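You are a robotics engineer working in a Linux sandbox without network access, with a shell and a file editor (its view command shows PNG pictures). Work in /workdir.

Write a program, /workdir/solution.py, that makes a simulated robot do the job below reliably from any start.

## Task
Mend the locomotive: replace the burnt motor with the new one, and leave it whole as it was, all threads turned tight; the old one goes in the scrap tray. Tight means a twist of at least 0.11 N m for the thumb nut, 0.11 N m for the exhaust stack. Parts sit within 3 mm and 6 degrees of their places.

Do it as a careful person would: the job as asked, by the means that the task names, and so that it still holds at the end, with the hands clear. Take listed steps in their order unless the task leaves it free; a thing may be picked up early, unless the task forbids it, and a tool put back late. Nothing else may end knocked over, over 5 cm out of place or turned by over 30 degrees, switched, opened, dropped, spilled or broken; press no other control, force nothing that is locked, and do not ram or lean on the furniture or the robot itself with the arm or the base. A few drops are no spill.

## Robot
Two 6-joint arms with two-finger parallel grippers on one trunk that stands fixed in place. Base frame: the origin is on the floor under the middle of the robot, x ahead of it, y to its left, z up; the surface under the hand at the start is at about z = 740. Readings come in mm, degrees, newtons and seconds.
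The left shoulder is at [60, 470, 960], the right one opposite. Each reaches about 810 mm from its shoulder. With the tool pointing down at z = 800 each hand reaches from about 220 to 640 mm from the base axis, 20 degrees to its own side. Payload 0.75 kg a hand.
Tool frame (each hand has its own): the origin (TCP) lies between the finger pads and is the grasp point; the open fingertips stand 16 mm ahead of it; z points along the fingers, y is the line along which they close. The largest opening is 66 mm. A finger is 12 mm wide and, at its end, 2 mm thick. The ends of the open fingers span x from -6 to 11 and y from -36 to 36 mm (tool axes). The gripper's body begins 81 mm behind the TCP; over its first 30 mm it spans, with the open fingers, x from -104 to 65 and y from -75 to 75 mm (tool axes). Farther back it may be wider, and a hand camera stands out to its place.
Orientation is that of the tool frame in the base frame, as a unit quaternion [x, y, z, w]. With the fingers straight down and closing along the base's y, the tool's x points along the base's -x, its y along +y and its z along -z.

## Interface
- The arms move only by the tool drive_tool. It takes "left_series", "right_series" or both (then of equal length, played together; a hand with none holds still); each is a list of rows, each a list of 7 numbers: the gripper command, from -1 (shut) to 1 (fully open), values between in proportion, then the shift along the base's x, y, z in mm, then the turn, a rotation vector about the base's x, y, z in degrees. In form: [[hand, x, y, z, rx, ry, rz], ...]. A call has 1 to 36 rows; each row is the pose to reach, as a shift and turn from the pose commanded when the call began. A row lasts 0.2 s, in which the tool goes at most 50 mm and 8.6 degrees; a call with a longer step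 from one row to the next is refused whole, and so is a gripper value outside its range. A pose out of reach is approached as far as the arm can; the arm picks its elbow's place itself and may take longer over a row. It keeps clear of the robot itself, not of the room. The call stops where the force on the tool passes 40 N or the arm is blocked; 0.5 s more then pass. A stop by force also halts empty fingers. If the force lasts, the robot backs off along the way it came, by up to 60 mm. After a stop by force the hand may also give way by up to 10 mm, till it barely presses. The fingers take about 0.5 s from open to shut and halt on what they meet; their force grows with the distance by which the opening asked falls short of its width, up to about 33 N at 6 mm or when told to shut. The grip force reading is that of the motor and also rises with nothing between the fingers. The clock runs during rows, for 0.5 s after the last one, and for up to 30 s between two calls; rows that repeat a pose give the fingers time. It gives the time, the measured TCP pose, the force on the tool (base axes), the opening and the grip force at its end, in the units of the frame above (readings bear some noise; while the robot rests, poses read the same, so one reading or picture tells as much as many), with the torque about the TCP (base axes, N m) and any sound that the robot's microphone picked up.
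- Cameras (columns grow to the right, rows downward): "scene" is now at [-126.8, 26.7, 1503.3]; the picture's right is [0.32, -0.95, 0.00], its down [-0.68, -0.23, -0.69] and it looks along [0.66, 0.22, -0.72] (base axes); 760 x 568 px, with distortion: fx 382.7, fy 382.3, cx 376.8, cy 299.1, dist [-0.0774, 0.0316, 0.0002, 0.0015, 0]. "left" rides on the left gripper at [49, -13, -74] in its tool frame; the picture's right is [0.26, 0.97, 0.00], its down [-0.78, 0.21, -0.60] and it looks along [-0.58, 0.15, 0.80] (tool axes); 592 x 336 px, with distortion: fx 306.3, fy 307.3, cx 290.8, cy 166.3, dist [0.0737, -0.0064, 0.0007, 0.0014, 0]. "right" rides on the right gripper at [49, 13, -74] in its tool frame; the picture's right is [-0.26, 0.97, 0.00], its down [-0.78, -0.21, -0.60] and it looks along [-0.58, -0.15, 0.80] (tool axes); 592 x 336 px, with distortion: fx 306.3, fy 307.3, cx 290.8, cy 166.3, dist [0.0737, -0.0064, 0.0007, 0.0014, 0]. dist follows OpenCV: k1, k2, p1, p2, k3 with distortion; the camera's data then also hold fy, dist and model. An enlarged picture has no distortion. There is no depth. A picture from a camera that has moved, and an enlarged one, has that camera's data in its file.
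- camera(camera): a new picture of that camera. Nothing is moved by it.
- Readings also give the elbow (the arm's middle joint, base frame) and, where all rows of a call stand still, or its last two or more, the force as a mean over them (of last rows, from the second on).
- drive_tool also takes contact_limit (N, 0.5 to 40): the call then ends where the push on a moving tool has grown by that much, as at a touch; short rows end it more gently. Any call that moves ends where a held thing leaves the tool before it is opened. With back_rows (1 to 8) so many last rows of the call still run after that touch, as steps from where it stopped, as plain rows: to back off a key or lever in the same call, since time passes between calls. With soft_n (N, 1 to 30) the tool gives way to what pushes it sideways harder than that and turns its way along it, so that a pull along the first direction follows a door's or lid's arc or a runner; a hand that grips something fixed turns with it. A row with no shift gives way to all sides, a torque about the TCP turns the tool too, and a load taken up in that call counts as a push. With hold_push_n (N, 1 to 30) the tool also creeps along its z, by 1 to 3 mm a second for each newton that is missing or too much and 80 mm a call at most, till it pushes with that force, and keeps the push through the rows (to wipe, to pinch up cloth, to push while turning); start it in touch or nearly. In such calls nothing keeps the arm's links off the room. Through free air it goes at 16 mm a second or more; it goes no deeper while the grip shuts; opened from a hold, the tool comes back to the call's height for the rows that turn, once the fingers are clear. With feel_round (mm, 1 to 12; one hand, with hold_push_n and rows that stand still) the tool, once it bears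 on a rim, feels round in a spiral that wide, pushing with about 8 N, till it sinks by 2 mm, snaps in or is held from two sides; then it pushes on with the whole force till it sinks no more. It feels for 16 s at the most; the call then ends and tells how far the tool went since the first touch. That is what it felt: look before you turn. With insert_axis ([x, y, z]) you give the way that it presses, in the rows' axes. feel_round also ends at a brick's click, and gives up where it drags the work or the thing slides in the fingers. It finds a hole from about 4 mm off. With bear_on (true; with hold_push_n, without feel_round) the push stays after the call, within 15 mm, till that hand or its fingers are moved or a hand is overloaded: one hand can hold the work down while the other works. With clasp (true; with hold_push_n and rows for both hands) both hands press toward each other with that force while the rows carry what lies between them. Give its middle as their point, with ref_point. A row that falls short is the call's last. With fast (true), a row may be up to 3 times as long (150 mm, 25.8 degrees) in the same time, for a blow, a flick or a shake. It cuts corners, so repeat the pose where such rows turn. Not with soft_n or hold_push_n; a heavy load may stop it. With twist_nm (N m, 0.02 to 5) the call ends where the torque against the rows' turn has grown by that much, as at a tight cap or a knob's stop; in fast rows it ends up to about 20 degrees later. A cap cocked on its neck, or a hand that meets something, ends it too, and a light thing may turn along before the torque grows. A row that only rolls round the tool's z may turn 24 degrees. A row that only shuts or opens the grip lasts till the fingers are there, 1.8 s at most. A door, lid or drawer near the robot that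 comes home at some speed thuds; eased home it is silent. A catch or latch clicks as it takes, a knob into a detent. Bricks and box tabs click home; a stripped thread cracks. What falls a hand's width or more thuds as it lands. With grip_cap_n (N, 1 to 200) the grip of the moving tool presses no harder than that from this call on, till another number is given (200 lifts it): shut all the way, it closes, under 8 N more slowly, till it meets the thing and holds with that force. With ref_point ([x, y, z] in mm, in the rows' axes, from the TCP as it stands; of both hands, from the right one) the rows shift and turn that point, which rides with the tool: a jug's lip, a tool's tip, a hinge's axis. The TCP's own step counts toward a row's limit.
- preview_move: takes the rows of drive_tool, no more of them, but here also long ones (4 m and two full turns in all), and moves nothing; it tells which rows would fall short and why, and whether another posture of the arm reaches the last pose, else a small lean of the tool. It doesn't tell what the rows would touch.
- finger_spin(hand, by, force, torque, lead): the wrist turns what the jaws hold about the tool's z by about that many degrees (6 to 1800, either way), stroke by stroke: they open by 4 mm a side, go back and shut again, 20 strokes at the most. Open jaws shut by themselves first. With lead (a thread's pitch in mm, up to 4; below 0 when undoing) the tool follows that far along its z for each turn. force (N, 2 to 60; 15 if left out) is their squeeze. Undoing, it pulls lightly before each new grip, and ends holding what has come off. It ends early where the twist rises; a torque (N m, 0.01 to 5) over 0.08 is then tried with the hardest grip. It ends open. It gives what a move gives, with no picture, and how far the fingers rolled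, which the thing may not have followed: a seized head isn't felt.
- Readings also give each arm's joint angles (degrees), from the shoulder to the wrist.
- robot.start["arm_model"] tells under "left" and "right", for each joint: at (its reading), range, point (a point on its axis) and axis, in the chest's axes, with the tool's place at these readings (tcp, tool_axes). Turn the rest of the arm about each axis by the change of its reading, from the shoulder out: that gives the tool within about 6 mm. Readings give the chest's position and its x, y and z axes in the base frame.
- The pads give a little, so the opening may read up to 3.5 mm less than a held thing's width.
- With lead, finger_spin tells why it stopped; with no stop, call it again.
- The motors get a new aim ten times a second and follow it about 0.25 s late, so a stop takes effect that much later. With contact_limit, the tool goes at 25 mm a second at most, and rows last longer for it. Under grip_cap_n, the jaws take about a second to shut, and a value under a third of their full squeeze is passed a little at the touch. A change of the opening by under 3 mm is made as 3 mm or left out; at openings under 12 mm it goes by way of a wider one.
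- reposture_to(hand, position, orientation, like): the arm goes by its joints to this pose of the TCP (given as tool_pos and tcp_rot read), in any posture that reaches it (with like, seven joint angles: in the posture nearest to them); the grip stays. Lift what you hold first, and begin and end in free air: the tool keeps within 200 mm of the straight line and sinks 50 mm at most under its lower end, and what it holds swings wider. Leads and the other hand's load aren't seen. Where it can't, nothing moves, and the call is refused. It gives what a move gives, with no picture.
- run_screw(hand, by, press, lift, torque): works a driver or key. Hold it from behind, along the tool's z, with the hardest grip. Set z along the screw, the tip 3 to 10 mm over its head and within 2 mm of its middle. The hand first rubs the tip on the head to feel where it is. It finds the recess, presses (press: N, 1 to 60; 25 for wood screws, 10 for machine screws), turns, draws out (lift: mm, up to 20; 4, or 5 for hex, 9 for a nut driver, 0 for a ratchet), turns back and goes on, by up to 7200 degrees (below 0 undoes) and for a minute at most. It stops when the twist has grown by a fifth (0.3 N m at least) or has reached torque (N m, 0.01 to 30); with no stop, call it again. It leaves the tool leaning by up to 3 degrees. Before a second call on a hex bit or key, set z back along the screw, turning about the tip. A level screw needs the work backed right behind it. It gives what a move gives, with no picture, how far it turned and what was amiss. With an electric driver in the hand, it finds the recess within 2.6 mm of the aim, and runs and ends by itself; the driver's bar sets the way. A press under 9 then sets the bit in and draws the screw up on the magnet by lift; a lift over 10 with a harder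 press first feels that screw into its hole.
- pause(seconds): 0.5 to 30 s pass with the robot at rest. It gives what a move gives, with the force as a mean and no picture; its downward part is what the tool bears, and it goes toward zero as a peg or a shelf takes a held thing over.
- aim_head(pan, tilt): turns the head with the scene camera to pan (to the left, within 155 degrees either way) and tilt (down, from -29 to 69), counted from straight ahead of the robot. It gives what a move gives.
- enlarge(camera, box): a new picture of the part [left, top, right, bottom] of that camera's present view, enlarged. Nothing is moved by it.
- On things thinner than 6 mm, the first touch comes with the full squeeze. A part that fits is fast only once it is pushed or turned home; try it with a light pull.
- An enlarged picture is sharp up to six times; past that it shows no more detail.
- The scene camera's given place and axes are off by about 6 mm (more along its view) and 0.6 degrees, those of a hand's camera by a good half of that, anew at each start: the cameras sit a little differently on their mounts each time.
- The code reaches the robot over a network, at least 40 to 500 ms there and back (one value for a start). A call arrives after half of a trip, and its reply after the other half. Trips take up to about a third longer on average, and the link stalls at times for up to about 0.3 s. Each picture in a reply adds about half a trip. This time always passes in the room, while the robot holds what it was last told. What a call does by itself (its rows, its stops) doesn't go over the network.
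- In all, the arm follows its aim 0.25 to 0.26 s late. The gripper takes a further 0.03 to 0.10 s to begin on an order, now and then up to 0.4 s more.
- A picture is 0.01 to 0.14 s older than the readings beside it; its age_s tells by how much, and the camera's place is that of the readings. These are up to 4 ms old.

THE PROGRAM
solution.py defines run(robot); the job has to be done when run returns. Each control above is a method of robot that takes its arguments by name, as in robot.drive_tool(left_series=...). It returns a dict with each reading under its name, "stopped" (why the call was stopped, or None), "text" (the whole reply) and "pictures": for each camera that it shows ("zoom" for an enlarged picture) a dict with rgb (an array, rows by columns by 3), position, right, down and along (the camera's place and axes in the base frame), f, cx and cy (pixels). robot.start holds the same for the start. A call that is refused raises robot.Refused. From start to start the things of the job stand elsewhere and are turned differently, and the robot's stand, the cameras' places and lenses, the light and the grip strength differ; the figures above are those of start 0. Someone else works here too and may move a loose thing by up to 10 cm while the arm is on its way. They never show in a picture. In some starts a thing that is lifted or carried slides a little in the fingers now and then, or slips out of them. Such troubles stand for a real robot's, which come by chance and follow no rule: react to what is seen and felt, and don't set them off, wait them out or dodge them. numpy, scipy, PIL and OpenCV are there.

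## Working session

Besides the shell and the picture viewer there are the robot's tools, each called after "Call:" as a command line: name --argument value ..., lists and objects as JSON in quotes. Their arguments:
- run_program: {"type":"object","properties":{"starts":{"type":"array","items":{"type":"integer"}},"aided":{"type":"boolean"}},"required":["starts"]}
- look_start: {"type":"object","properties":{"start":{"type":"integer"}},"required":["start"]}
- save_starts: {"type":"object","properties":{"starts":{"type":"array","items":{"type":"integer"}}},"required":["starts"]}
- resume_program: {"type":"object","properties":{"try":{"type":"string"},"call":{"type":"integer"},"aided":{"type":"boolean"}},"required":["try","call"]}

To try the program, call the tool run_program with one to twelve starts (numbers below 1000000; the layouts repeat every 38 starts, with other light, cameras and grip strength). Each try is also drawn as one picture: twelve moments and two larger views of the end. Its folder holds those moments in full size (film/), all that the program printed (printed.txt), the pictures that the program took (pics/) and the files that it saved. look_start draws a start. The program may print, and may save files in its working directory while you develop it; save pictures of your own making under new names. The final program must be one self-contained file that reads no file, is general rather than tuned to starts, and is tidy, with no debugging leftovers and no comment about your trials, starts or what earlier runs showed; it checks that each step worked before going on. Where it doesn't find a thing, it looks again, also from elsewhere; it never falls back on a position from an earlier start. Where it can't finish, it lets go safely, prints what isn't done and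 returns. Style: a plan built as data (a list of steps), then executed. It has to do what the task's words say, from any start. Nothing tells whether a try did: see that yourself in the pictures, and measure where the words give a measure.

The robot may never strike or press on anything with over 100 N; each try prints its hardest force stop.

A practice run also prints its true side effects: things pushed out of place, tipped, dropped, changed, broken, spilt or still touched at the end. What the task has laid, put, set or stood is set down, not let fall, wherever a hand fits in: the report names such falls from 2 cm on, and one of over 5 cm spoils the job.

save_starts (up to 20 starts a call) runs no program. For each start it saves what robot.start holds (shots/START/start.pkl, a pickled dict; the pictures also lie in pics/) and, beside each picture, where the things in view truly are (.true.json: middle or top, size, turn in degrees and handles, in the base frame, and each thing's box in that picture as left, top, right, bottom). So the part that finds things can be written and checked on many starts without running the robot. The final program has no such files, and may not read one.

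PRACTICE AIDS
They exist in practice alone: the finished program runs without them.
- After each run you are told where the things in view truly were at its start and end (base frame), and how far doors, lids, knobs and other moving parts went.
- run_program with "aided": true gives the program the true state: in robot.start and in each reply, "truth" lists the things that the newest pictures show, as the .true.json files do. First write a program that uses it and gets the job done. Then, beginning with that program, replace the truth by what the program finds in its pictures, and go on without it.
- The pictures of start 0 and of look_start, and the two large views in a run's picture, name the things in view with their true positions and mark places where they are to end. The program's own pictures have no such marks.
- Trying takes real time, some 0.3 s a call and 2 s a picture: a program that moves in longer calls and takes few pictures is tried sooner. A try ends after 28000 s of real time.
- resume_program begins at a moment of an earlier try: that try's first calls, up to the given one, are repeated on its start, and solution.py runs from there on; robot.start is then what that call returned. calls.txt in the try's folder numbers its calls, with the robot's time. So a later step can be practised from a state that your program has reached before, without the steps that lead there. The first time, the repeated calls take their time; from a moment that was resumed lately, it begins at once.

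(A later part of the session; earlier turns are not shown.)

```bash
cd /workdir; cat dev/arm.py; sed -n 255,308p dev/job.py
```

```text
from vis import *


# ---------------------------------------------------------------- arms

JOINTS = [0, 1, 3, 4, 5, 6]
CREEP = np.array([0.04, 0.04, 0.12, 0.4, 0.45, 0.04])      # share of its play that a joint makes up in one call
ERROR_SPREAD = np.array([0.7, 0.7, 0.7, 2.0, 1.6, 3.5, 8.0, 8.0, 4.0])
CRANK = 11.2                # how far the line from shoulder to elbow leans forward when the joints read zero
OPEN_GAP = 66.0
MISHAPS = ("force on the tool", "left the tool", "blocked")
PAD = np.array([3.5, 0.0, 10.0])                            # the point of the tool between the middles of the pads


class Trouble(Exception):
    """A step did not go as it should."""


def downward(yaw=0.0, lean=(0, 0, 0)):
    """The tool pointing down, turned by yaw about the vertical and then leant by a rotation vector."""
    return rot(lean) @ rot((0, 0, yaw)) @ np.diag([-1.0, 1.0, -1.0])


def raised(T, height):
    return pose((0, 0, height)) @ T


def wrist_bend(q):
    """How far the tool points below the line of the forearm (a sine); near zero the wrist's joints swing wildly."""
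    return math.sin(math.radians(q[4])) * math.cos(math.radians(q[3]))


def elbow_rows(elbow, change):
    """The rows that a change of the elbow needs: a nearly straight arm shakes if its elbow is moved fast."""
    return abs(change) * (28 / max(20, min(elbow, elbow + change))) ** 2


def drawn_in(T, arm, length):
    """The pose T, shifted so that the arm that leads to it is no longer than this."""
    return pose(arm * min(0, length / np.linalg.norm(arm) - 1)) @ T


class Chain:
    """The joints of one arm, from the robot's own model."""

    def __init__(self, start, name):
        model = start["arm_model"][name]
        chest = pose(start["chest position"], np.array(start["chest axes"]).T)
        self.zero = np.array(model["at"])[JOINTS]
        self.limits = np.array(model["range"])[JOINTS].T
        self.points = apply(chest, np.array(model["point"])[JOINTS])
        axes = np.array(model["axis"])[JOINTS] @ chest[:3, :3].T
        self.axes = axes / np.linalg.norm(axes, axis=1, keepdims=True)
        self.tool = chest @ pose(model["tcp"], Rotation.from_matrix(np.array(model["tool_axes"]).T).as_matrix())
        self.wrist = apply(inv(self.tool), self.points[4])
        self.links = np.linalg.norm(np.diff(self.points[[1, 2, 4]], axis=0), axis=1)
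        self.length = self.links.sum()

    def forward(self, q):
        """The tool's pose, and its shift and turn for one degree of each joint."""
        T, axes, points = np.eye(4), [], []
        for axis, point, angle in zip(self.axes, self.points, q - self.zero):
            axes.append(T[:3, :3] @ axis)
            points.append(apply(T, point))
            T = T @ twist(np.r_[0, 0, 0, axis * angle], point)
        T = T @ self.tool
        axes = np.array(axes)
        return T, np.vstack([np.radians(np.cross(axes, T[:3, 3] - points)).T, axes.T])

    def stretch(self, T):
        """How far the wrist is from the shoulder with the tool at T."""
        return np.linalg.norm(apply(T, self.wrist) - self.points[1])

    def within_reach(self, T):
        """T, drawn toward the shoulder as far as the arm's length asks."""
        return drawn_in(T, apply(T, self.wrist) - self.points[1], self.length - 4)

    def posture(self, T):
        """The joint angles for a pose within reach, to a tenth of a degree: elbow up, wrist bent forward."""
        (x, y, z), (upper, fore) = apply(T, self.wrist) - self.points[1], self.links
        elbow = math.acos(max(-1, (x * x + y * y + z * z - upper ** 2 - fore ** 2) / (2 * upper * fore)))
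        shoulder = math.atan2(math.hypot(x, y), z) - math.atan2(fore * math.sin(elbow), upper + fore * math.cos(elbow))
        swing, shoulder, elbow = np.degrees([math.atan2(y, x), shoulder, elbow])
        R = rot((0, -shoulder - elbow, 0)) @ rot((0, 0, -swing)) @ T[:3, :3]
        roll, bend, spin = np.degrees([math.atan2(R[1, 2], R[0, 2]), math.acos(np.clip(R[2, 2], -1, 1)), math.atan2(R[2, 1], -R[2, 0])])
        sense = np.sign(self.axes[0, 2])
        return np.array([sense * swing, shoulder - CRANK, elbow + CRANK, sense * roll, bend, sense * spin])

    def inverse(self, T, q):
        """The joint angles near q for this pose."""
        if self.stretch(T) < self.length - 0.2:
            for _ in range(90):
                now, J = self.forward(q)
                step = np.linalg.solve(J.T @ J + 1e-3 * np.eye(6), J.T @ offset(now, T))
                q = q + step * min(1, 12 / (np.abs(step).max() + 1e-9))
                q[2] = max(q[2], 14.0)
                if np.abs(step).max() < 2e-3:
                    return q
        raise Trouble("a pose is out of reach")


class Hand:
    """One arm. Its poses are true poses in the work frame; what its camera sees of the work keeps them true."""

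    def __init__(self, robot, name):
        self.robot, self.name = robot, name
        self.side = 1 if name == "left" else -1
        self.chain = Chain(robot.start, name)
        self.frame = np.eye(4)              # the work frame in the base frame
        axes = np.array([[0.2555, 0.9668, 0.0005], [-0.7757, 0.205, -0.5968], [-0.577, 0.1524, 0.8024]])
        axes *= np.outer((self.side, 1, 1), (1, self.side, 1))
        self.stated_mount = self.mount = pose((49, -13 * self.side, -74.2), Rotation.from_matrix(axes.T).as_matrix())
        self.forget_errors()
        self.slack = np.zeros(6)            # where each command lies within its joint's play
        self.grip = 1.0
        self.stopped = self.last_view = None
        self.q = np.array(robot.start[name + "_joint angles"])[JOINTS]
        self.aim = self.read(robot.start)   # the commanded orientation

    def forget_errors(self):
        self.error = np.zeros(9)            # joint offsets, then a shift
        self.doubt = np.diag(ERROR_SPREAD ** 2)

    def read(self, reply):
        """Take in the readings; returns the tool's orientation as read."""
        reading = pose(reply[self.name + "_tool_pos"], Rotation.from_quat(reply[self.name + "_tcp_rot"]).as_matrix())
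        q = np.array(reply[self.name + "_joint angles"])[JOINTS]
        T, J = self.chain.forward(q)
        weighted = J.T * [4, 4, 4, 1, 1, 1]
        q = q + np.linalg.solve(weighted @ J + np.eye(6), weighted @ offset(T, reading))
        travel = min(np.linalg.norm((q - self.q)[:5]) + 0.2 * abs(q[5] - self.q[5]), 40)
        self.doubt = self.doubt + np.diag(np.r_[[0.001] * 6, [0.03] * 3] * travel)
        self.q = self.last_read = q
        self.gap = reply[self.name + "_finger_gap"]
        self.torque = -reading[:3, 2] @ reply[self.name + "_moment"]          # against a roll that tightens
        return reading[:3, :3]

    def view(self):
        """A picture of the hand's camera; a nearly straight arm is given time to come to rest."""
        if self.q[2] < 30:
            self.read(self.robot.pause(seconds=2))
        view = self.last_view = View(self.robot.camera(camera=self.name)["pictures"][self.name])
        self.q = self.chain.inverse(view.pose @ inv(self.stated_mount), self.q)
        view.pose = self.pose @ self.mount
        return view

    def pose_at(self, q):
        return inv(self.frame) @ pose(self.error[6:]) @ self.chain.forward(q + self.error[:6])[0]

    @property
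    def pose(self):
        return self.pose_at(self.q)

    @property
    def holds(self):
        return self.grip == -1 and self.gap > 8

    @property
    def rolled(self):
        """How far the last joint has turned the tool about its z."""
        return -self.side * self.q[5]

    @property
    def shoulder(self):
        return apply(inv(self.frame), self.chain.points[1] + self.error[6:])

    def stretch(self, T):
        return np.linalg.norm(apply(T, self.chain.wrist) - self.shoulder)

    def within(self, T, reach):
        return drawn_in(T, apply(T, self.chain.wrist) - self.shoulder, reach)

    def joints_for(self, T, exactly=True):
        """The joint readings for a pose, drawn in to the arm's reach."""
        T = self.chain.within_reach(pose(-self.error[6:]) @ self.frame @ T)
        q = self.chain.posture(T)
        q = ((self.chain.inverse(T, q) if exactly else q) - self.error[:6] + 180) % 360 - 180
        if (q < self.chain.limits[0] + 2).any() or (q > self.chain.limits[1] - 2).any():
            raise Trouble("a pose is past a joint's limit")
        return q

    def sensitivity(self):
        """How the tool's shift and turn depend on the errors."""
        return np.kron(np.eye(2), self.frame[:3, :3].T) @ np.c_[self.chain.forward(self.q + self.error[:6])[1], np.eye(6)[:, :3]]

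    def pose_doubt(self):
        """The covariance of the tool's shift and turn."""
        H = self.sensitivity()
        return H @ self.doubt @ H.T

    def learn(self, T, info):
        """Take in that the tool is seen at T; info weighs the shift and turn about the TCP."""
        noise = np.linalg.inv(info + 1e-4 * np.eye(6)) + np.diag([0.1] * 3 + [0.05] * 3) ** 2
        H = self.sensitivity()
        gain = self.doubt @ H.T @ np.linalg.inv(H @ self.doubt @ H.T + noise)
        goal = twist(H @ gain @ offset(self.pose, T), self.pose[:3, 3]) @ self.pose
        for aim in (T, goal):
            self.error += gain @ offset(self.pose, aim)
        self.doubt = self.doubt - gain @ H @ self.doubt

    def friction(self, q):
        """For each joint: its command less its reading without friction, and how far friction holds it back (degrees)."""
        reach = 0.306 * math.sin(math.radians(q[1] + CRANK)) + 0.3 * math.sin(math.radians(q[1] + q[2]))
        return np.array([0, -0.15 - 2.05 * reach, -0.55, 0, 0, 0]), np.array([0.29, 0.2 + 1.2 * reach, 0.52, 0.18, 0.22, 0.32])

    def command(self):
        """The joint angles that are commanded now, and the part of them that the model of friction does not explain."""
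        q = self.q + self.friction(self.q)[0] + self.slack
        T, J = self.chain.forward(q)
        rest = np.r_[0, 0, 0, np.linalg.solve(J[3:, 3:], rotvec(self.aim @ T[:3, :3].T))]
        return q + rest, rest

    def restate(self):
        """Command the present pose outright: the arm stops pushing, and its command is known exactly."""
        T = self.chain.forward(self.q + self.friction(self.q)[0])[0]
        try:
            self.read(self.robot.reposture_to(hand=self.name, position=T[:3, 3].tolist(), like=np.insert(self.q, 2, 0).tolist(),
                                              orientation=Rotation.from_matrix(T[:3, :3]).as_quat().tolist()))
            self.aim, self.slack = T[:3, :3], np.zeros(6)
        except self.robot.Refused as refusal:
            print(f"The {self.name} arm keeps its command: {refusal}")

    def drive(self, rows, slack, **options):
        """Run the rows, and note where the commands now lie in their play; slack is where they would if no joint had moved."""
        before = self.last_read
        reply = self.robot.drive_tool(**{self.name + "_series": [[self.grip, *map(float, row)] for row in rows]}, **options)
        orientation = self.read(reply)
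        self.aim = rot(rows[-1][3:]) @ self.aim
        went = self.q - before
        sag, play = self.friction(self.q)
        edge = play * (1 - CREEP)
        sliding = (np.abs(went) > CREEP * play + 0.1) & (went * (slack - went) > -0.1 * np.abs(went))
        self.slack = np.where(sliding, np.sign(went) * edge, np.clip(slack - went, -edge, edge))
        why = reply["stopped"] or ""
        if "now the measured" in why:
            self.aim, self.slack = orientation, np.clip(-sag, -edge, edge)
            self.restate()
        if any(mishap in why for mishap in MISHAPS):
            raise Trouble(why)
        if self.grip == -1 and not self.holds:
            raise Trouble("the fingers hold nothing")
        return reply

    def follow(self, path, **options):
        """Drive along joint readings; returns how many of them one call took. A joint that is to move gets its play on top."""
        at, slack, run, rows, count = self.q, self.slack, np.zeros(6), [], 0
        command, rest = self.command()
        origin = last = self.chain.forward(command)[0]
        for q in path:
            sag, play = self.friction(q)
            lead = np.where(np.abs(q - at) > 0.1, np.sign(q - at) * play * (1 - CREEP), np.clip(slack + q - at, -play, play))
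            T = self.chain.forward(q + sag + lead + rest)[0]
            step = offset(last, T)
            parts = math.ceil(max(np.linalg.norm(step[:3]) / 49, np.linalg.norm(step[3:]) / (25.6 if options.get("fast") else 8.55),
                                  min(36, elbow_rows(at[2], q[2] - at[2])), 1e-9))
            if len(rows) + parts > 36:
                break
            rows += [offset(origin, twist(step * (k + 1) / parts, last[:3, 3]) @ last) for k in range(parts)]
            run = np.where(run * (q - at) > 0, run, 0) + q - at         # how far each joint has gone since it turned round
            at, slack, last, count = q, lead, T, count + 1
        self.stopped = self.drive(rows, at - self.q + slack, **options)["stopped"]
        if not self.stopped:
            short = at - self.q
            self.slack = np.where((run - short) * np.sign(run) > 0.3, slack, 0.5 * (slack + np.clip(slack + short, -play, play)))
        return count

    def line(self, q, T, step=35.0, turn=7.0):
        """Joint readings along the straight way from q to T; the last joint turns the way round that its range allows.

        Where that way would straighten the wrist, the joints just turn evenly.
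        """
        goal = self.joints_for(T)
        start, end = (self.chain.forward(np.r_[joints[:5], 0])[0] for joints in (q, goal))
        way, roll = offset(start, end), goal[5] - q[5]
        swing = np.linalg.norm(way[3:] + (0, 0, self.side * roll))
        count = math.ceil(max(np.linalg.norm(way[:3]) / step, swing / turn, abs(roll) / 12, 1e-9))
        at, path = np.r_[q[:5], 0], []
        for share in np.arange(1, count + 1) / count:
            at = self.chain.inverse(self.chain.within_reach(twist(way * share, start[:3, 3]) @ start), at)
            path.append(np.r_[at[:5], at[5] + q[5] + share * roll])
            if wrist_bend(at) < 0.15:
                return list(np.linspace(q, goal, 2 * count + 1)[1:])
        return path

    def move(self, T, step=35.0):
        """Go straight to T, by at most `step` in each row."""
        path = self.line(self.q, T, step)
        while path:
            path = path[self.follow(path):]

    def steer(self, goal, point, depth=0.4):
        """One short shift that takes a point of the tool to the goal in spite of friction; depth weighs a miss in height.

        The arm takes turns only in coarse steps, so fine work is done with shifts alone.
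        """
        T, J = self.chain.forward(self.q)
        lever = J[:3] + np.radians(np.cross(J[3:].T, T[:3, :3] @ point)).T
        changes = np.linalg.inv(J)[:, :3]
        way = self.frame[:3, :3] @ (goal - apply(self.pose, point))
        play = self.friction(self.q)[1]
        grid = np.stack(np.meshgrid(*[np.linspace(-1, 1, 11)] * 3), -1).reshape(-1, 3) * (0.5, 1, 1) @ (changes @ np.linalg.inv(changes[:3])).T
        best, bend = changes @ way, 0
        for span in (1.8, 1.0, 0.3, 0.08, 0.02):
            slack = self.slack + best + grid * span
            went = slack - (1 - CREEP) * np.clip(slack, -play, play)
            miss = went @ lever.T + bend - way
            miss[:, 2] *= depth + 0.03 * np.abs(miss[:, 2])
            taken_up = slack - went - self.slack
            k = np.argmin((miss ** 2).sum(1) + (taken_up[:, :3] ** 2) @ (0.15, 0.15, 0.3))
            best = best + grid[k] * span
            bend = apply(self.chain.forward(self.q + went[k])[0], point) - apply(T, point) - lever @ went[k]
        command = self.command()[0]
        shift = offset(self.chain.forward(command)[0], self.chain.forward(command + best)[0]) * (1, 1, 1, 0, 0, 0)
        count = min(36, math.ceil(max(np.linalg.norm(shift) / 4, elbow_rows(self.q[2], went[k, 2]), 1e-9)))
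        self.drive([shift * (k + 1) / count for k in range(count)], self.slack + best)

    def ease(self, goal, point, within=0.4, depth=0.25, tries=6):
        """Steer till a point of the tool is that near the goal."""
        for tried in range(tries):
            miss = apply(self.pose, point) - goal
            if np.linalg.norm(miss * (1, 1, depth)) < within:
                return
            if np.linalg.norm(miss * (1, 1, 0.3)) > (6 if tried else 12):
                raise Trouble("the hand is held off its aim")
            self.steer(goal, point, depth)

    def plumb(self, goal, point, step=5.0):
        """Take a point of the tool straight up or down to the goal, or till it is held up."""
        height = apply(self.pose, point)[2] - goal[2]
        for done, rest in enumerate(np.linspace(height, 0, math.ceil(abs(height) / step) + 1)[1:]):
            self.steer(goal + (0, 0, rest), point, 0.6)
            if done and apply(self.pose, point)[2] > goal[2] + rest + 4:
                return

    def press(self, force):
        """Sink till the tool bears down with this force."""
        return self.drive([np.zeros(6)] * 6, self.slack, hold_push_n=force, insert_axis=[0, 0, -1])

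    def lower_till_touch(self):
        rows = [[self.grip, 0, 0, -5.0 * k, 0, 0, 0] for k in range(1, 37)]
        self.read(self.robot.drive_tool(**{self.name + "_series": rows}, contact_limit=10))

    def roll(self, centre, angle, step, **options):
        """Turn the tool about the line from the wrist to the centre, which leaves the big joints at rest."""
        T = self.pose
        axis = centre - apply(T, self.chain.wrist)
        turns = np.linspace(0, angle, math.ceil(abs(angle) / step) + 1)[1:, None] * axis / np.linalg.norm(axis)
        path = [np.r_[self.q[:3], self.joints_for(twist(np.r_[0, 0, 0, turn], centre) @ T)[3:]] for turn in turns]
        self.follow(path, fast=True, **options)

    def swivel(self, centre, angle):
        """Turn the tool slowly about the vertical through the centre."""
        turns = np.linspace(0, angle, math.ceil(abs(angle) / 4) + 1)[1:]
        path = [self.joints_for(twist(np.r_[0, 0, 0, 0, 0, turn], centre) @ self.pose) for turn in turns]
        while path:
            path = path[self.follow(path):]

    def set_gap(self, gap):
        self.grip = float(np.clip(2 * gap / OPEN_GAP - 1, -1, 1))
        self.drive([np.zeros(6)], self.slack)
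class Mender:
    """The steps of the job. Each of them can be taken up again from wherever it broke off."""

    def __init__(self, robot):
        self.hands = [Hand(robot, name) for name in ("left", "right")]
        self.world = World(robot, self.hands)
        self.planner = Planner(self.world)
        self.undone = {name: 0.0 for name, part in PARTS.items() if part.thread}      # degrees from tight

    def travel(self, hand, T):
        for corner in self.planner.way(hand, T):
            hand.move(corner)

    def rest_pose(self, hand):
        return inv(hand.frame) @ pose((330, 500 * hand.side, 1060), downward())

    def busy_hands(self):
        return [hand for hand in self.hands if np.linalg.norm(offset(hand.pose, self.rest_pose(hand))[:3]) > 40]

    def rest(self):
        for hand in self.busy_hands():
            self.travel(hand, self.rest_pose(hand))
            hand.restate()

    def go_to_look(self, hand, x, y, z, yaw):
        """Bring a hand to a pose that is given for the left one, or as near to it as it gets with ease."""
        self.travel(hand, hand.within(pose((x, y * hand.side, z), downward(yaw * hand.side)), EASY_REACH))

    def orient(self, hand):
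        """Learn a hand's errors anew, from two views of the locomotive."""
        hand.forget_errors()
        for look in ((-130, 110, 960, -30), (-90, 40, 950, 0)):
            self.go_to_look(hand, *look)
            self.world.take_bearings(hand)
        self.rest()

    # ---- taking and leaving

    def take(self, hand, name, T, grasp):
        """Close the fingers on a part that is at T."""
        part, world = PARTS[name], self.world
        over = apply(T, part.shape.corners)[:, 2].max() - apply(T @ grasp, PAD)[2] + 26
        if abs(hand.gap - part.opening) > 3:
            hand.set_gap(part.opening)
        self.travel(hand, raised(T @ grasp, over))
        for _ in range(3):
            if name in world.fitted:
                world.take_bearings(hand)
            else:
                T = world.sight_loose(hand, hand.view(), name, T)
            miss = offset(hand.pose, raised(T @ grasp, over))
            if np.linalg.norm(miss[:2]) < 4 and np.linalg.norm(miss[3:]) < 1.2:
                break
            hand.move(raised(T @ grasp, over))
```

```bash
cd /workdir; tail -40 runs/060_start143/out.txt | cut -c1-220; echo; grep -n -B14 -A3 "not where it was" runs/060_start67/out.txt | cut -c1-220
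```

```text
   209 height_over_place/sight stack x [-2.8  1.6  0.1 -0.1 -0.1 -0. ] s0.37 n145
   209 height_over_place/sight_loco loco x [-1.2 -1.  -1.6  0.1  0.1  0. ] s0.40 n501
   209 height_over_place/sight_loco loco x [-1.1 -1.  -2.2  0.2  0.3  0.1] s0.33 n661
   209 over place 9.5
   216 sight_held/sight stack x [ 3.  -1.8 -0.4  0.1  0.1 -0. ] s0.41 n148
   216 sight_held/sight stack x [ 1.2 -0.1  0.   4.4  4.8 -0.1] s0.60 n137
   218 press (3,) {} foot [-136.3  -90.9  755.1] F [-0.1, -1.0, 0.8] | 
   227 survey/follow_loco loco x [-0.1 -0.  -0.  -0.  -0.  -0.1] s0.33 n2497
   227 survey/follow_loco loco x [ 0.1  0.  -0.2 -0.  -0.  -0.1] s0.34 n2500
!! 227 Trouble with the stack: the board is not where it was.
  File "/workdir/dev/job.py", line 605, in perform
  File "/workdir/dev/world.py", line 171, in survey
  File "/workdir/dev/world.py", line 166, in follow_loco

== saved t227 call 227 t 342.8 real 458
   230 survey/follow_loco loco x [-0.1 -0.  -0.  -0.  -0.  -0.1] s0.34 n2495
   230 survey/follow_loco loco x [ 0.1  0.  -0.3 -0.  -0.1 -0.1] s0.34 n2505
!! 230 Trouble with the stack: the board is not where it was.
  File "/workdir/dev/harness.py", line 63, in g
  File "/workdir/dev/job.py", line 586, in recover
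  File "/workdir/dev/world.py", line 171, in survey
  File "/workdir/dev/world.py", line 166, in follow_loco

== saved t230 call 230 t 342.8 real 466
Traceback (most recent call last):
  File "/workdir/dev/harness.py", line 122, in run
    try: P.runcall(f,robot) if P else f(robot)
                                      ~^^^^^^^
  File "solution.py", line 7, in run
    R,M=begin(robot); steps(0,3); name='stack'; w=M.world; part=PARTS[name]
                      ~~~~~^^^^^
  File "/workdir/dev/harness.py", line 116, in steps
    M.perform(action,name)
    ~~~~~~~~~^^^^^^^^^^^^^
  File "/workdir/dev/job.py", line 608, in perform
    raise Trouble(f"giving up on the {name}")
arm.Trouble: giving up on the stack

== saved fail call 230 t 342.8 real 466
cpu 32

54-   205 height_over_place/sight stack x [-1.8  1.2  1.3 -0.  -0.1  0. ] s0.40 n152
55-   205 height_over_place/sight_loco loco x [ 0.2 -0.2  0.  -0.  -0.1  0.2] s0.40 n541
56-   205 height_over_place/sight_loco loco x [ 0.4 -0.1 -0.3 -0.   0.1  0.3] s0.44 n711
57-   205 over place 14.0
58-   212 sight_held/sight stack x [ 1.8 -1.2  1.5  0.   0.1  0. ] s0.41 n155
59-   212 sight_held/sight stack x [-0.1 -0.8  1.7  0.7  5.4 -0. ] s0.54 n151
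60-   214 press (3,) {} foot [-137.2  -91.2  754.4] F [2.9, -2.7, 0.2] | 
61-   at [-137.1  -93.3  752. ] | true stack [-137.  -94.  768.] y84 t0
62-== saved s2 call 223 t 349.5 real 455
63-CYCLE 0 swing 15
64-   screwing stack left lean 13.5 stretch 590
65-   plan stack  care 1 left pitch 14 J6 [15, 17] stretch [499, 590] from [-137.1  -93.3  752. ] t0 to [  0.  -86.1 856. ] t0 lean [  9.5 -10.2] [11.8 -7.3]
66-   226 sight_loose/sight stack x [0. 0. 0. 0. 0. 0.] s0.00 n133
67-   226 sight_loose/sight stack x [-0.6  0.6 -0.1 -0.  -0.   0. ] s0.00 n131
68:RESULT trouble the stack is not where it was
69-   234 search stack [-159.6  -44.9  778.4] t0 | true stack [-159.  -46.  768.] y94 t0
70-   234 recovered stack [-159.6  -44.9  778.4] t0  | true stack [-159.  -46.  768.] y94 t0
71-CYCLE 1 swing 30
```

```bash
cd /workdir; cat dev/world.py
```

```text
from arm import *
from parts import *


# ---------------------------------------------------------------- what is where

PLANAR = np.array([1, 1, 0.02, 0.01, 0.01, 1])
SEEN, GLIMPSED = 0.45, 0.35         # shares of a thing's outline that a picture has to show


def match(view, things, names, pivot, sigma, **options):
    """Fit the named things, as one rigid group, to the picture."""
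    return fit(view, list(things.values()), [k for k, name in enumerate(things) if name in names], pivot, sigma, **options)


def is_sure(found):
    return bool(found) and found.score > SEEN + 0.08


def better(near, far):
    """Of the fits of a near and a far search, the near one, unless the other is clearly better."""
    return far if far and far.score > (near.score + 0.1 if near else GLIMPSED) else near


def fingers(tool, gap):
    return {s: (shape, tool @ pose((0, s * gap / 2, 0))) for s, shape in FINGERS.items()}


def frame_round(view, point, radius):
    """A box of the picture that holds a ball round the point."""
    size = np.array([view.width, view.height])
    half = size * np.clip(radius * view.f / np.linalg.norm(point - view.pose[:3, 3]) / view.width, 1 / 12, 0.5)
    middle = np.clip(view.project(point), half, size - half)
    return [round(v) for v in (*(middle - half), *(middle + half))]


def peaks(view, colour, radius, background, allowed, count=4):
    """The patches that look most like this colour would on grey, as (likeness, middle); their radius is in pixels."""
    wanted = tones(colour) - tones(GREY)
    miss = np.linalg.norm((view.tones - background - wanted) * (0.5, 1, 1), axis=2) / np.linalg.norm(wanted * (0.5, 1, 1))
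    likeness = cv2.GaussianBlur((np.exp(-2 * miss ** 2) * allowed).astype(np.float32), (0, 0), radius / 2)
    tops = np.argwhere((likeness == cv2.dilate(likeness, np.ones((2 * int(radius) + 1,) * 2))) & (likeness > 0.15))
    return sorted(((likeness[y, x], (x, y)) for y, x in tops), reverse=True)[:count]


def best_view(views, point):
    """The picture that shows the point farthest from its border."""
    return min(views, key=lambda view: np.abs(view.project(point) / (view.width, view.height) - 0.5).max())


def difference(view, earlier):
    """How much each pixel of a close-up differs from an earlier close-up of the same camera."""
    before = cv2.warpPerspective(earlier.tones, view.K @ np.linalg.inv(earlier.K), (view.width, view.height), borderMode=cv2.BORDER_REPLICATE)
    return np.linalg.norm(cv2.GaussianBlur(view.tones - before, (0, 0), 2), axis=2)


def turned(T, part):
    """The poses in which a part looks as it does at T."""
    return [T @ pose(rotation=rot((0, 0, yaw))) for yaw in part.likeness]


def resting_poses(part):
    """How a part can rest with its mark over the origin of a level surface."""
    period = 360 / len(part.likeness)
    turns = [rot((0, 0, yaw)) @ rot((0, tilt, 0)) for tilt in (0, *part.tumbles) for yaw in ROUND if tilt % 180 or yaw < period]
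    return [pose((*-(R @ part.mark)[:2], -(part.shape.corners @ R[2]).min()), R) for R in turns]


def tilt_of(T):
    return math.degrees(math.acos(np.clip(T[2, 2], -1, 1)))


def upright(T):
    return tilt_of(T) < 20


def underside(name, T):
    """The height of a part's lowest point."""
    return apply(T, PARTS[name].shape.corners)[:, 2].min()


class World:
    """Where the things are, in the work frame, and the ways to see it."""

    def __init__(self, robot, hands):
        self.robot, self.hands = robot, hands
        self.at = {name: pose(part.place) for name, part in PARTS.items() if name not in ("new motor", "tray")}
        self.fitted = set(self.at)      # the parts that sit in their places on the chassis
        self.scrapped = set()           # the parts that lie in the tray
        self.last_seen = {}             # where the parts were whose places are not known ...
        self.last_tiles = {}            # ... and how the board looked then
        self.refuted = []               # (name, pose) of what a hand's camera did not bear out
        self.held = None                # (hand, name, the part's pose in the tool frame)
        self.scene = None               # the scene camera's whole view ...
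        self.tiles = []                 # ... and its latest close-ups of the board

    def things(self, hand=None, tool=None):
        things = {"board": (BOARD, np.eye(4)), "chassis": (CHASSIS, np.eye(4))}
        things.update({name: (PARTS[name].shape, T) for name, T in self.at.items()})
        if hand:
            tool = hand.pose if tool is None else tool
            things.update(fingers(tool, hand.gap))
            if self.held:
                things[self.held[1]] = (PARTS[self.held[1]].shape, tool @ self.held[2])
        return things

    @property
    def loco(self):
        return {"chassis", *self.fitted}

    @property
    def loose(self):
        return set(PARTS) - self.fitted - self.scrapped - {self.held and self.held[1]}

    def forget(self, name):
        self.last_seen[name], self.last_tiles[name] = self.at.pop(name), self.tiles
        return self.last_seen[name]

    # ---- with the scene camera

    def close_up(self, point, radius):
        box = frame_round(self.scene, np.asarray(point, float), radius)
        view = View(self.robot.enlarge(camera="scene", box=box)["pictures"]["zoom"])
        view.pose = self.scene.pose
        return view

    def move_frame(self, motion):
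        self.scene.pose = inv(motion) @ self.scene.pose
        for hand in self.hands:
            hand.frame = hand.frame @ motion

    def find_loco(self):
        """Find the locomotive, and lay the work frame on it."""
        for pan, tilt in ((0, 52), (25, 48), (-25, 48)):
            self.robot.aim_head(pan=pan, tilt=tilt)
            self.tiles, self.last_tiles = [], {}
            self.scene = View(self.robot.camera(camera="scene")["pictures"]["scene"])
            pixels = np.stack(np.meshgrid(np.arange(self.scene.width), np.arange(self.scene.height)), -1)
            below = self.scene.on_level(pixels, 830).reshape(*pixels.shape[:2], 3)
            in_reach = (np.abs(below[..., :2] - (430, 0)) < (230, 400)).all(-1)
            radius = 40 * self.scene.f / 900
            for _, (x, y) in peaks(self.scene, GREEN, radius, np.median(self.scene.tones, axis=(0, 1)), in_reach):
                view = self.close_up(below[y, x], 330)
                for yaw in sorted(ROUND, key=lambda yaw: min(yaw, 360 - yaw)):
                    frame = pose((*below[y, x, :2], 0), rot((0, 0, yaw)))
                    view.pose = inv(frame) @ self.scene.pose
                    found = match(view, self.things(), self.loco | {"board"}, (0, 0, 800), (40, 40, 8, 0.5, 0.5, 12),
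                                  reach=70, turns=(-12, -6, 0, 6, 12))
                    if found.score > GLIMPSED - 0.1:
                        self.move_frame(frame @ twist(found.x * (1, 1, 0, 0, 0, 1), np.zeros(3)))
                        found = match(self.close_up((0, 0, 780), 330), self.things(), self.loco | {"board"}, (0, 0, 780),
                                      (6, 6, 6, 0.6, 0.6, 0.6), reach=20)
                        self.scene.pose = inv(found.motion) @ self.scene.pose
                        return
        raise Trouble("the locomotive is not to be seen")

    def follow_loco(self, view):
        """Keep the work frame on the locomotive, should it have been moved with or on its board."""
        for spread, options in ((4, dict(reach=12)), (50, dict(reach=180, turns=range(-15, 16, 5), tries=6))):
            found = match(view, self.things(), self.loco | {"board"}, (0, 0, 780), spread * PLANAR * (1, 1, 1, 1, 1, 0.25), **options)
            if found.score > GLIMPSED:
                self.move_frame(found.motion)
                view.pose = self.scene.pose
                found = match(view, self.things(), self.loco, (0, 0, 790), 2 * PLANAR, reach=12)
                return self.move_frame(found.motion if found.score > GLIMPSED else np.eye(4))
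        raise Trouble("the board is not where it was")

    def survey(self, wanted=()):
        """See where the loose things lie now, and look for the wanted ones. One that is found nowhere is taken to be hidden where it was."""
        tiles = [self.close_up((-30, y, 760), 220) for y in (0, -230, 230)]
        self.follow_loco(tiles[0])
        for view in tiles:
            view.pose = self.scene.pose
        unseen = {}
        for name in sorted(self.loose & set(self.at)):
            score, T = self.confirm(best_view(tiles, self.at[name][:3, 3]), name, self.at[name])
            if score < GLIMPSED:
                unseen[name] = self.forget(name)
            else:
                self.at[name] = T
        self.tiles = tiles
        self.last_tiles = {name: earlier for name, earlier in self.last_tiles.items() if name in self.loose - set(self.at)}
        for name in sorted({*wanted, *unseen} & self.loose - set(self.at), reverse=True):
            if not self.search(self.tiles, name) and name in unseen:
                self.at[name] = unseen[name]

    def confirm(self, view, name, T, spread=6.0, turn=6.0):
        """How well a part is seen to rest near T, and its pose there."""
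        part = PARTS[name]
        things = {**self.things(), name: (part.shape, T)}
        middle = apply(T, part.mark)
        turns = (0,) if part.likeness == ROUND and abs(T[2, 2]) > 0.9 else (-2 * turn, 0, 2 * turn)
        reach = 2 * spread * view.f / np.linalg.norm(middle - view.pose[:3, 3])
        found = match(view, things, {name}, middle, np.r_[spread, spread, turn * PLANAR[2:]], reach=reach, turns=turns)
        return (found.score if found.count > 15 else 0.0), found.motion @ T

    def search(self, views, name, hand=None):
        """Look for a loose part in these pictures: on the bare board, where it belongs, then on other tops. Notes it if it is found."""
        part, best = PARTS[name], GLIMPSED
        in_place = [(best_view(views, place), [pose(place)]) for place in (part.place, part.stand) if place]
        bodies = list(self.things(hand).values())
        for guesses in (self.guesses(views, name, bodies, [GREY]), in_place, self.guesses(views, name, bodies, TOP_COLOURS)):
            for view, poses in guesses:
                for T in poses:
                    score, T = self.confirm(view, name, T, part.spread, 8)
                    score *= self.likelihood(name, T) * view.inside(view.project(apply(T, part.shape.corners))).mean()
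                    if score > best and self.is_in_sight(view, name, T) and (guesses is in_place or self.is_borne(name, T)):
                        best, self.at[name] = score, T
                if best > SEEN:
                    return True
        return best > GLIMPSED

    def likelihood(self, name, T):
        """A weight for a pose: a part rather stands than lies, is not turned round, and is not where it was looked for in vain."""
        if len(PARTS[name].likeness) == 1 and T[:2, 1] @ self.last_seen[name][:2, 1] < -0.1:
            return 0.0
        refuted = any(other == name and np.linalg.norm(T[:3, 3] - at[:3, 3]) < 8 and T[:3, 2] @ at[:3, 2] > 0.9 for other, at in self.refuted)
        return (1 if upright(T) else 0.9) * (0.7 if refuted else 1)

    def suspect(self, name, bodies, points):
        """Whether a lost part may be at these points: it was near, or the scene camera does not show them as it did."""
        if not self.last_tiles.get(name):
            return np.ones(points.shape[:-1], bool)
        rays = points - self.scene.pose[:3, 3]
        distance = np.linalg.norm(rays, axis=-1)
        depth = cast(bodies, self.scene.pose[:3, 3], (rays / distance[..., None]).reshape(-1, 3))[0].reshape(distance.shape)
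        same = np.zeros(distance.shape, bool)
        for tile, earlier in zip(self.tiles, self.last_tiles[name]):
            pixels = tile.project(points)
            same |= tile.inside(pixels) & (sample(difference(tile, earlier), pixels) < 0.1)
        near = np.linalg.norm((points - apply(self.last_seen[name], PARTS[name].mark))[..., :2], axis=-1) < 40
        return ~same | (depth < distance - 5) | (near & (underside(name, self.last_seen[name]) < OVER_BOARD))

    def guesses(self, views, name, bodies, colours):
        """For the patches in a part's colour on the tops that have these colours: the picture, and how the part might rest there."""
        part, patches = PARTS[name], []
        for view in views:
            small = np.stack(np.meshgrid(np.arange(2, view.width, 4), np.arange(2, view.height, 4)), -1)
            eye, rays = view.pose[:3, 3], view.rays(small)
            depth, shades, _ = cast(bodies, eye, rays)
            board, tops = ((np.abs(shades[:, None] - among).max(-1) < 1).any(-1).reshape(small.shape[:2]) for among in ([GREY], colours))
            if board.sum() > 200:
                background = np.median(view.tones[2::4, 2::4][board], axis=0)
                tops &= self.suspect(name, bodies, (eye + rays * (np.minimum(depth, 3000)[:, None] - 10)).reshape(*board.shape, 3))
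                tops = cv2.resize(tops.astype(np.uint8), (view.width, view.height), interpolation=cv2.INTER_NEAREST)
                radius = 0.4 * np.ptp(part.bounds, axis=0).min() * view.f * -view.pose[2, 2] / (view.pose[2, 3] - BOARD_TOP)
                patches += [(likeness, pixel, view) for likeness, pixel in peaks(view, part.colour, radius, background, tops)]
        tried = []
        for _, pixel, view in sorted(patches, key=lambda patch: -patch[0]):
            spot = view.on_level(pixel, BOARD_TOP)[0]
            if len(tried) < 4 and all(np.linalg.norm(spot - other) > part.spread for other in tried):
                tried.append(spot)
                poses = [pose((*view.on_level(pixel, level + apply(T, part.mark)[2])[0, :2], level)) @ T
                         for level in TOP_LEVELS for T in resting_poses(part)]
                yield best_view(views, spot), [T for T in poses if self.likelihood(name, T) and self.is_borne(name, T)]

    def is_borne(self, name, T):
        """Whether there is a top right under a part at T."""
        bodies = [body for other, body in self.things().items() if other != name]
        depth = cast(bodies, np.r_[apply(T, PARTS[name].mark)[:2], 1000], np.array([[0, 0, -1.0]]))[0][0]
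        return abs(1000 - depth - underside(name, T)) < 1.5

    def is_in_sight(self, view, name, T):
        """Whether a part at T would show, and is not just another one that is known to be there."""
        rays = apply(T, 0.5 * (PARTS[name].shape.corners + PARTS[name].mark)) - view.pose[:3, 3]
        distance = np.linalg.norm(rays, axis=1)
        others = [(PARTS[other].shape, at) for other, at in self.at.items() if other not in (name, "tray")]
        return np.mean(cast(others, view.pose[:3, 3], rays / distance[:, None])[0] > distance) > 0.3

    def off_place(self, name):
        """How far across a part is from its place on the chassis."""
        return np.linalg.norm((self.at[name][:3, 3] - PARTS[name].place)[:2])

    def on_chassis(self, name):
        return underside(name, self.at[name]) > OVER_BOARD

    def check_fitted(self, name):
        """Count a part as fitted if it is seen in its place."""
        view = self.close_up((0, 0, 810), 170)
        self.follow_loco(view)
        view.pose = self.scene.pose
        place = min(turned(pose(PARTS[name].place), PARTS[name]), key=lambda T: abs(offset(T, self.at[name])[5]))
        score, seen = self.confirm(view, name, place, 3, 3)
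        miss = offset(place, seen)
        if score < GLIMPSED or np.linalg.norm(miss[:2]) > 2.4 or abs(miss[5]) > 3:
            return False
        self.at[name] = place
        self.fitted.add(name)
        return True

    def check_scrapped(self, name):
        """Count a part as scrapped if something dark is seen in the red tray."""
        if "tray" not in self.at:
            return False
        tray = self.at["tray"]
        view = self.close_up(tray[:3, 3], 110)
        inside = np.stack(np.meshgrid(np.arange(-40, 41), np.arange(-50, 51), [22]), -1)[:, :, 0]
        redness = sample(view.tones, view.project(apply(tray, inside)))[..., 1]
        if np.mean(redness < 0.5 * np.median(redness)) > 0.025:
            self.scrapped.add(name)
        return name in self.scrapped

    # ---- with a hand's camera

    def calibrate(self, hand):
        """Find how the camera sits on the hand, from the fingers in its picture."""
        view = hand.view()
        view.pose = hand.stated_mount
        things = {**fingers(np.eye(4), hand.gap), "backdrop": (BACKDROP, np.eye(4))}
        found = match(view, things, set(FINGERS), (0, 0, 0), (3, 3, 3, 0.3, 0.3, 0.3), reach=30)
        if found.score < 0.7:
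            raise Trouble(f"the {hand.name} camera does not show its fingers")
        hand.mount = inv(found.motion) @ hand.stated_mount

    def sight_loco(self, hand, view, things, needed=True):
        """The locomotive's motion against where the hand takes it to be."""
        sigma = 1.5 * np.maximum(np.sqrt(np.diag(hand.pose_doubt())), (1, 1, 1, 0.4, 0.4, 0.4))
        pivot = hand.pose[:3, 3]
        found = match(view, things, self.loco, pivot, sigma, reach=15, tries=2)
        if needed and found.score < SEEN:
            wide = match(view, things, self.loco | {"board"}, pivot, np.maximum(sigma, (6, 6, 6, 2, 2, 2)),
                         reach=45, turns=(-6, -4, -2, 0, 2, 4, 6), tries=5, heights=(0,) if found.score > GLIMPSED else (0, -12, 12))
            found = max(found, wide, key=lambda f: f.score)
        if needed and found.score < GLIMPSED:
            raise Trouble(f"the {hand.name} camera does not find the locomotive")
        return found

    def take_bearings(self, hand, needed=True):
        """Correct the hand's pose by what its camera sees of the locomotive; a held part may hide it where it is not needed."""
        view = hand.view()
        found = self.sight_loco(hand, view, self.things(hand), needed)
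        if found.score > GLIMPSED and found.count > 60:
            hand.learn(inv(found.motion) @ hand.pose, found.info)
        view.pose = hand.pose @ hand.mount
        return view

    def sight(self, hand, view, name, T, sigma, heights=(0,)):
        """The fit of a part near T to a picture that may show the hand's fingers, or None."""
        part = PARTS[name]
        middle = apply(T, (0, 0, part.hold))
        reach = 3 * sigma[0] * view.f / np.linalg.norm(middle - view.pose[:3, 3])
        found = match(view, {**self.things(hand), name: (part.shape, T)}, {name}, middle, sigma,
                      reach=reach, turns=(-sigma[5], 0, sigma[5]), heights=heights)
        return found if found.score > GLIMPSED - 0.07 and found.count > 25 else None

    def sight_loose(self, hand, view, name, T):
        """The pose of a loose part that should be near T; if it is not there, its place is forgotten."""
        tilt = 3 if underside(name, T) > OVER_BOARD else 0.7
        near = self.sight(hand, view, name, T, (4, 4, 2.5, tilt, tilt, 4))
        found = better(near, self.sight(hand, view, name, T, (14, 14, 6, tilt, tilt, 10), (0,) if is_sure(near) else (0, -9, 9)))
        if not found or np.linalg.norm(found.x[:2]) > 15:
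            self.refuted.append((name, self.forget(name)))
            raise Trouble(f"the {name} is not where it was")
        return found.motion @ T

    def sight_held(self, view):
        """See how the held part sits in the fingers; returns the covariance of that."""
        hand, name, grip = self.held
        tilt = 0.7 if PARTS[name].thread else 4
        found = self.sight(hand, view, name, hand.pose @ grip, (2.5, 2.5, 2.5, tilt, tilt, tilt))
        if not is_sure(found):      # it may have slid
            found = better(found, self.sight(hand, view, name, hand.pose @ grip, (4, 4, 8, 4, 4, 4), (0, -6, -12, -18)))
        if not found:
            return np.diag([4, 4, 4, 1, 1, 1.0])
        self.held = hand, name, inv(hand.pose) @ found.motion @ hand.pose @ grip
        return found.doubt(view)

    def sight_over_place(self):
        """See where the held part hangs over the locomotive, with the hand's camera and the scene camera."""
        hand = self.held[0]
        doubt = self.sight_held(self.take_bearings(hand, needed=False)) + hand.pose_doubt()
        _, name, grip = self.held
        view = self.close_up((0, 0, 840), 150)
        loco = match(view, self.things(hand), self.loco, (0, 0, 790), 2 * PLANAR, reach=8)
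        view.pose = inv(loco.motion) @ view.pose
        found = self.sight(hand, view, name, hand.pose @ grip, (2, 2, 2, 0.7, 0.7, 1.5))
        if found and loco.score > GLIMPSED - 0.07:
            x = doubt @ np.linalg.solve(doubt + found.doubt(view), found.x)
            self.held = hand, name, inv(hand.pose) @ twist(x, found.pivot) @ hand.pose @ grip

    def height_over_place(self, hand, name, grip):
        """How far a gripped part is seen to be over its place, be the locomotive lifted along or not."""
        view, T = hand.view(), hand.pose @ grip
        found = self.sight(hand, view, name, T, (2, 2, 2, 0.7, 0.7, 0.7))
        things = self.things(hand)
        things["gripped"] = things.pop(name)[0], T
        loco = self.sight_loco(hand, view, things)
        return (inv(loco.motion) @ (found.motion @ T if found else T))[2, 3] - PARTS[name].place[2]
```

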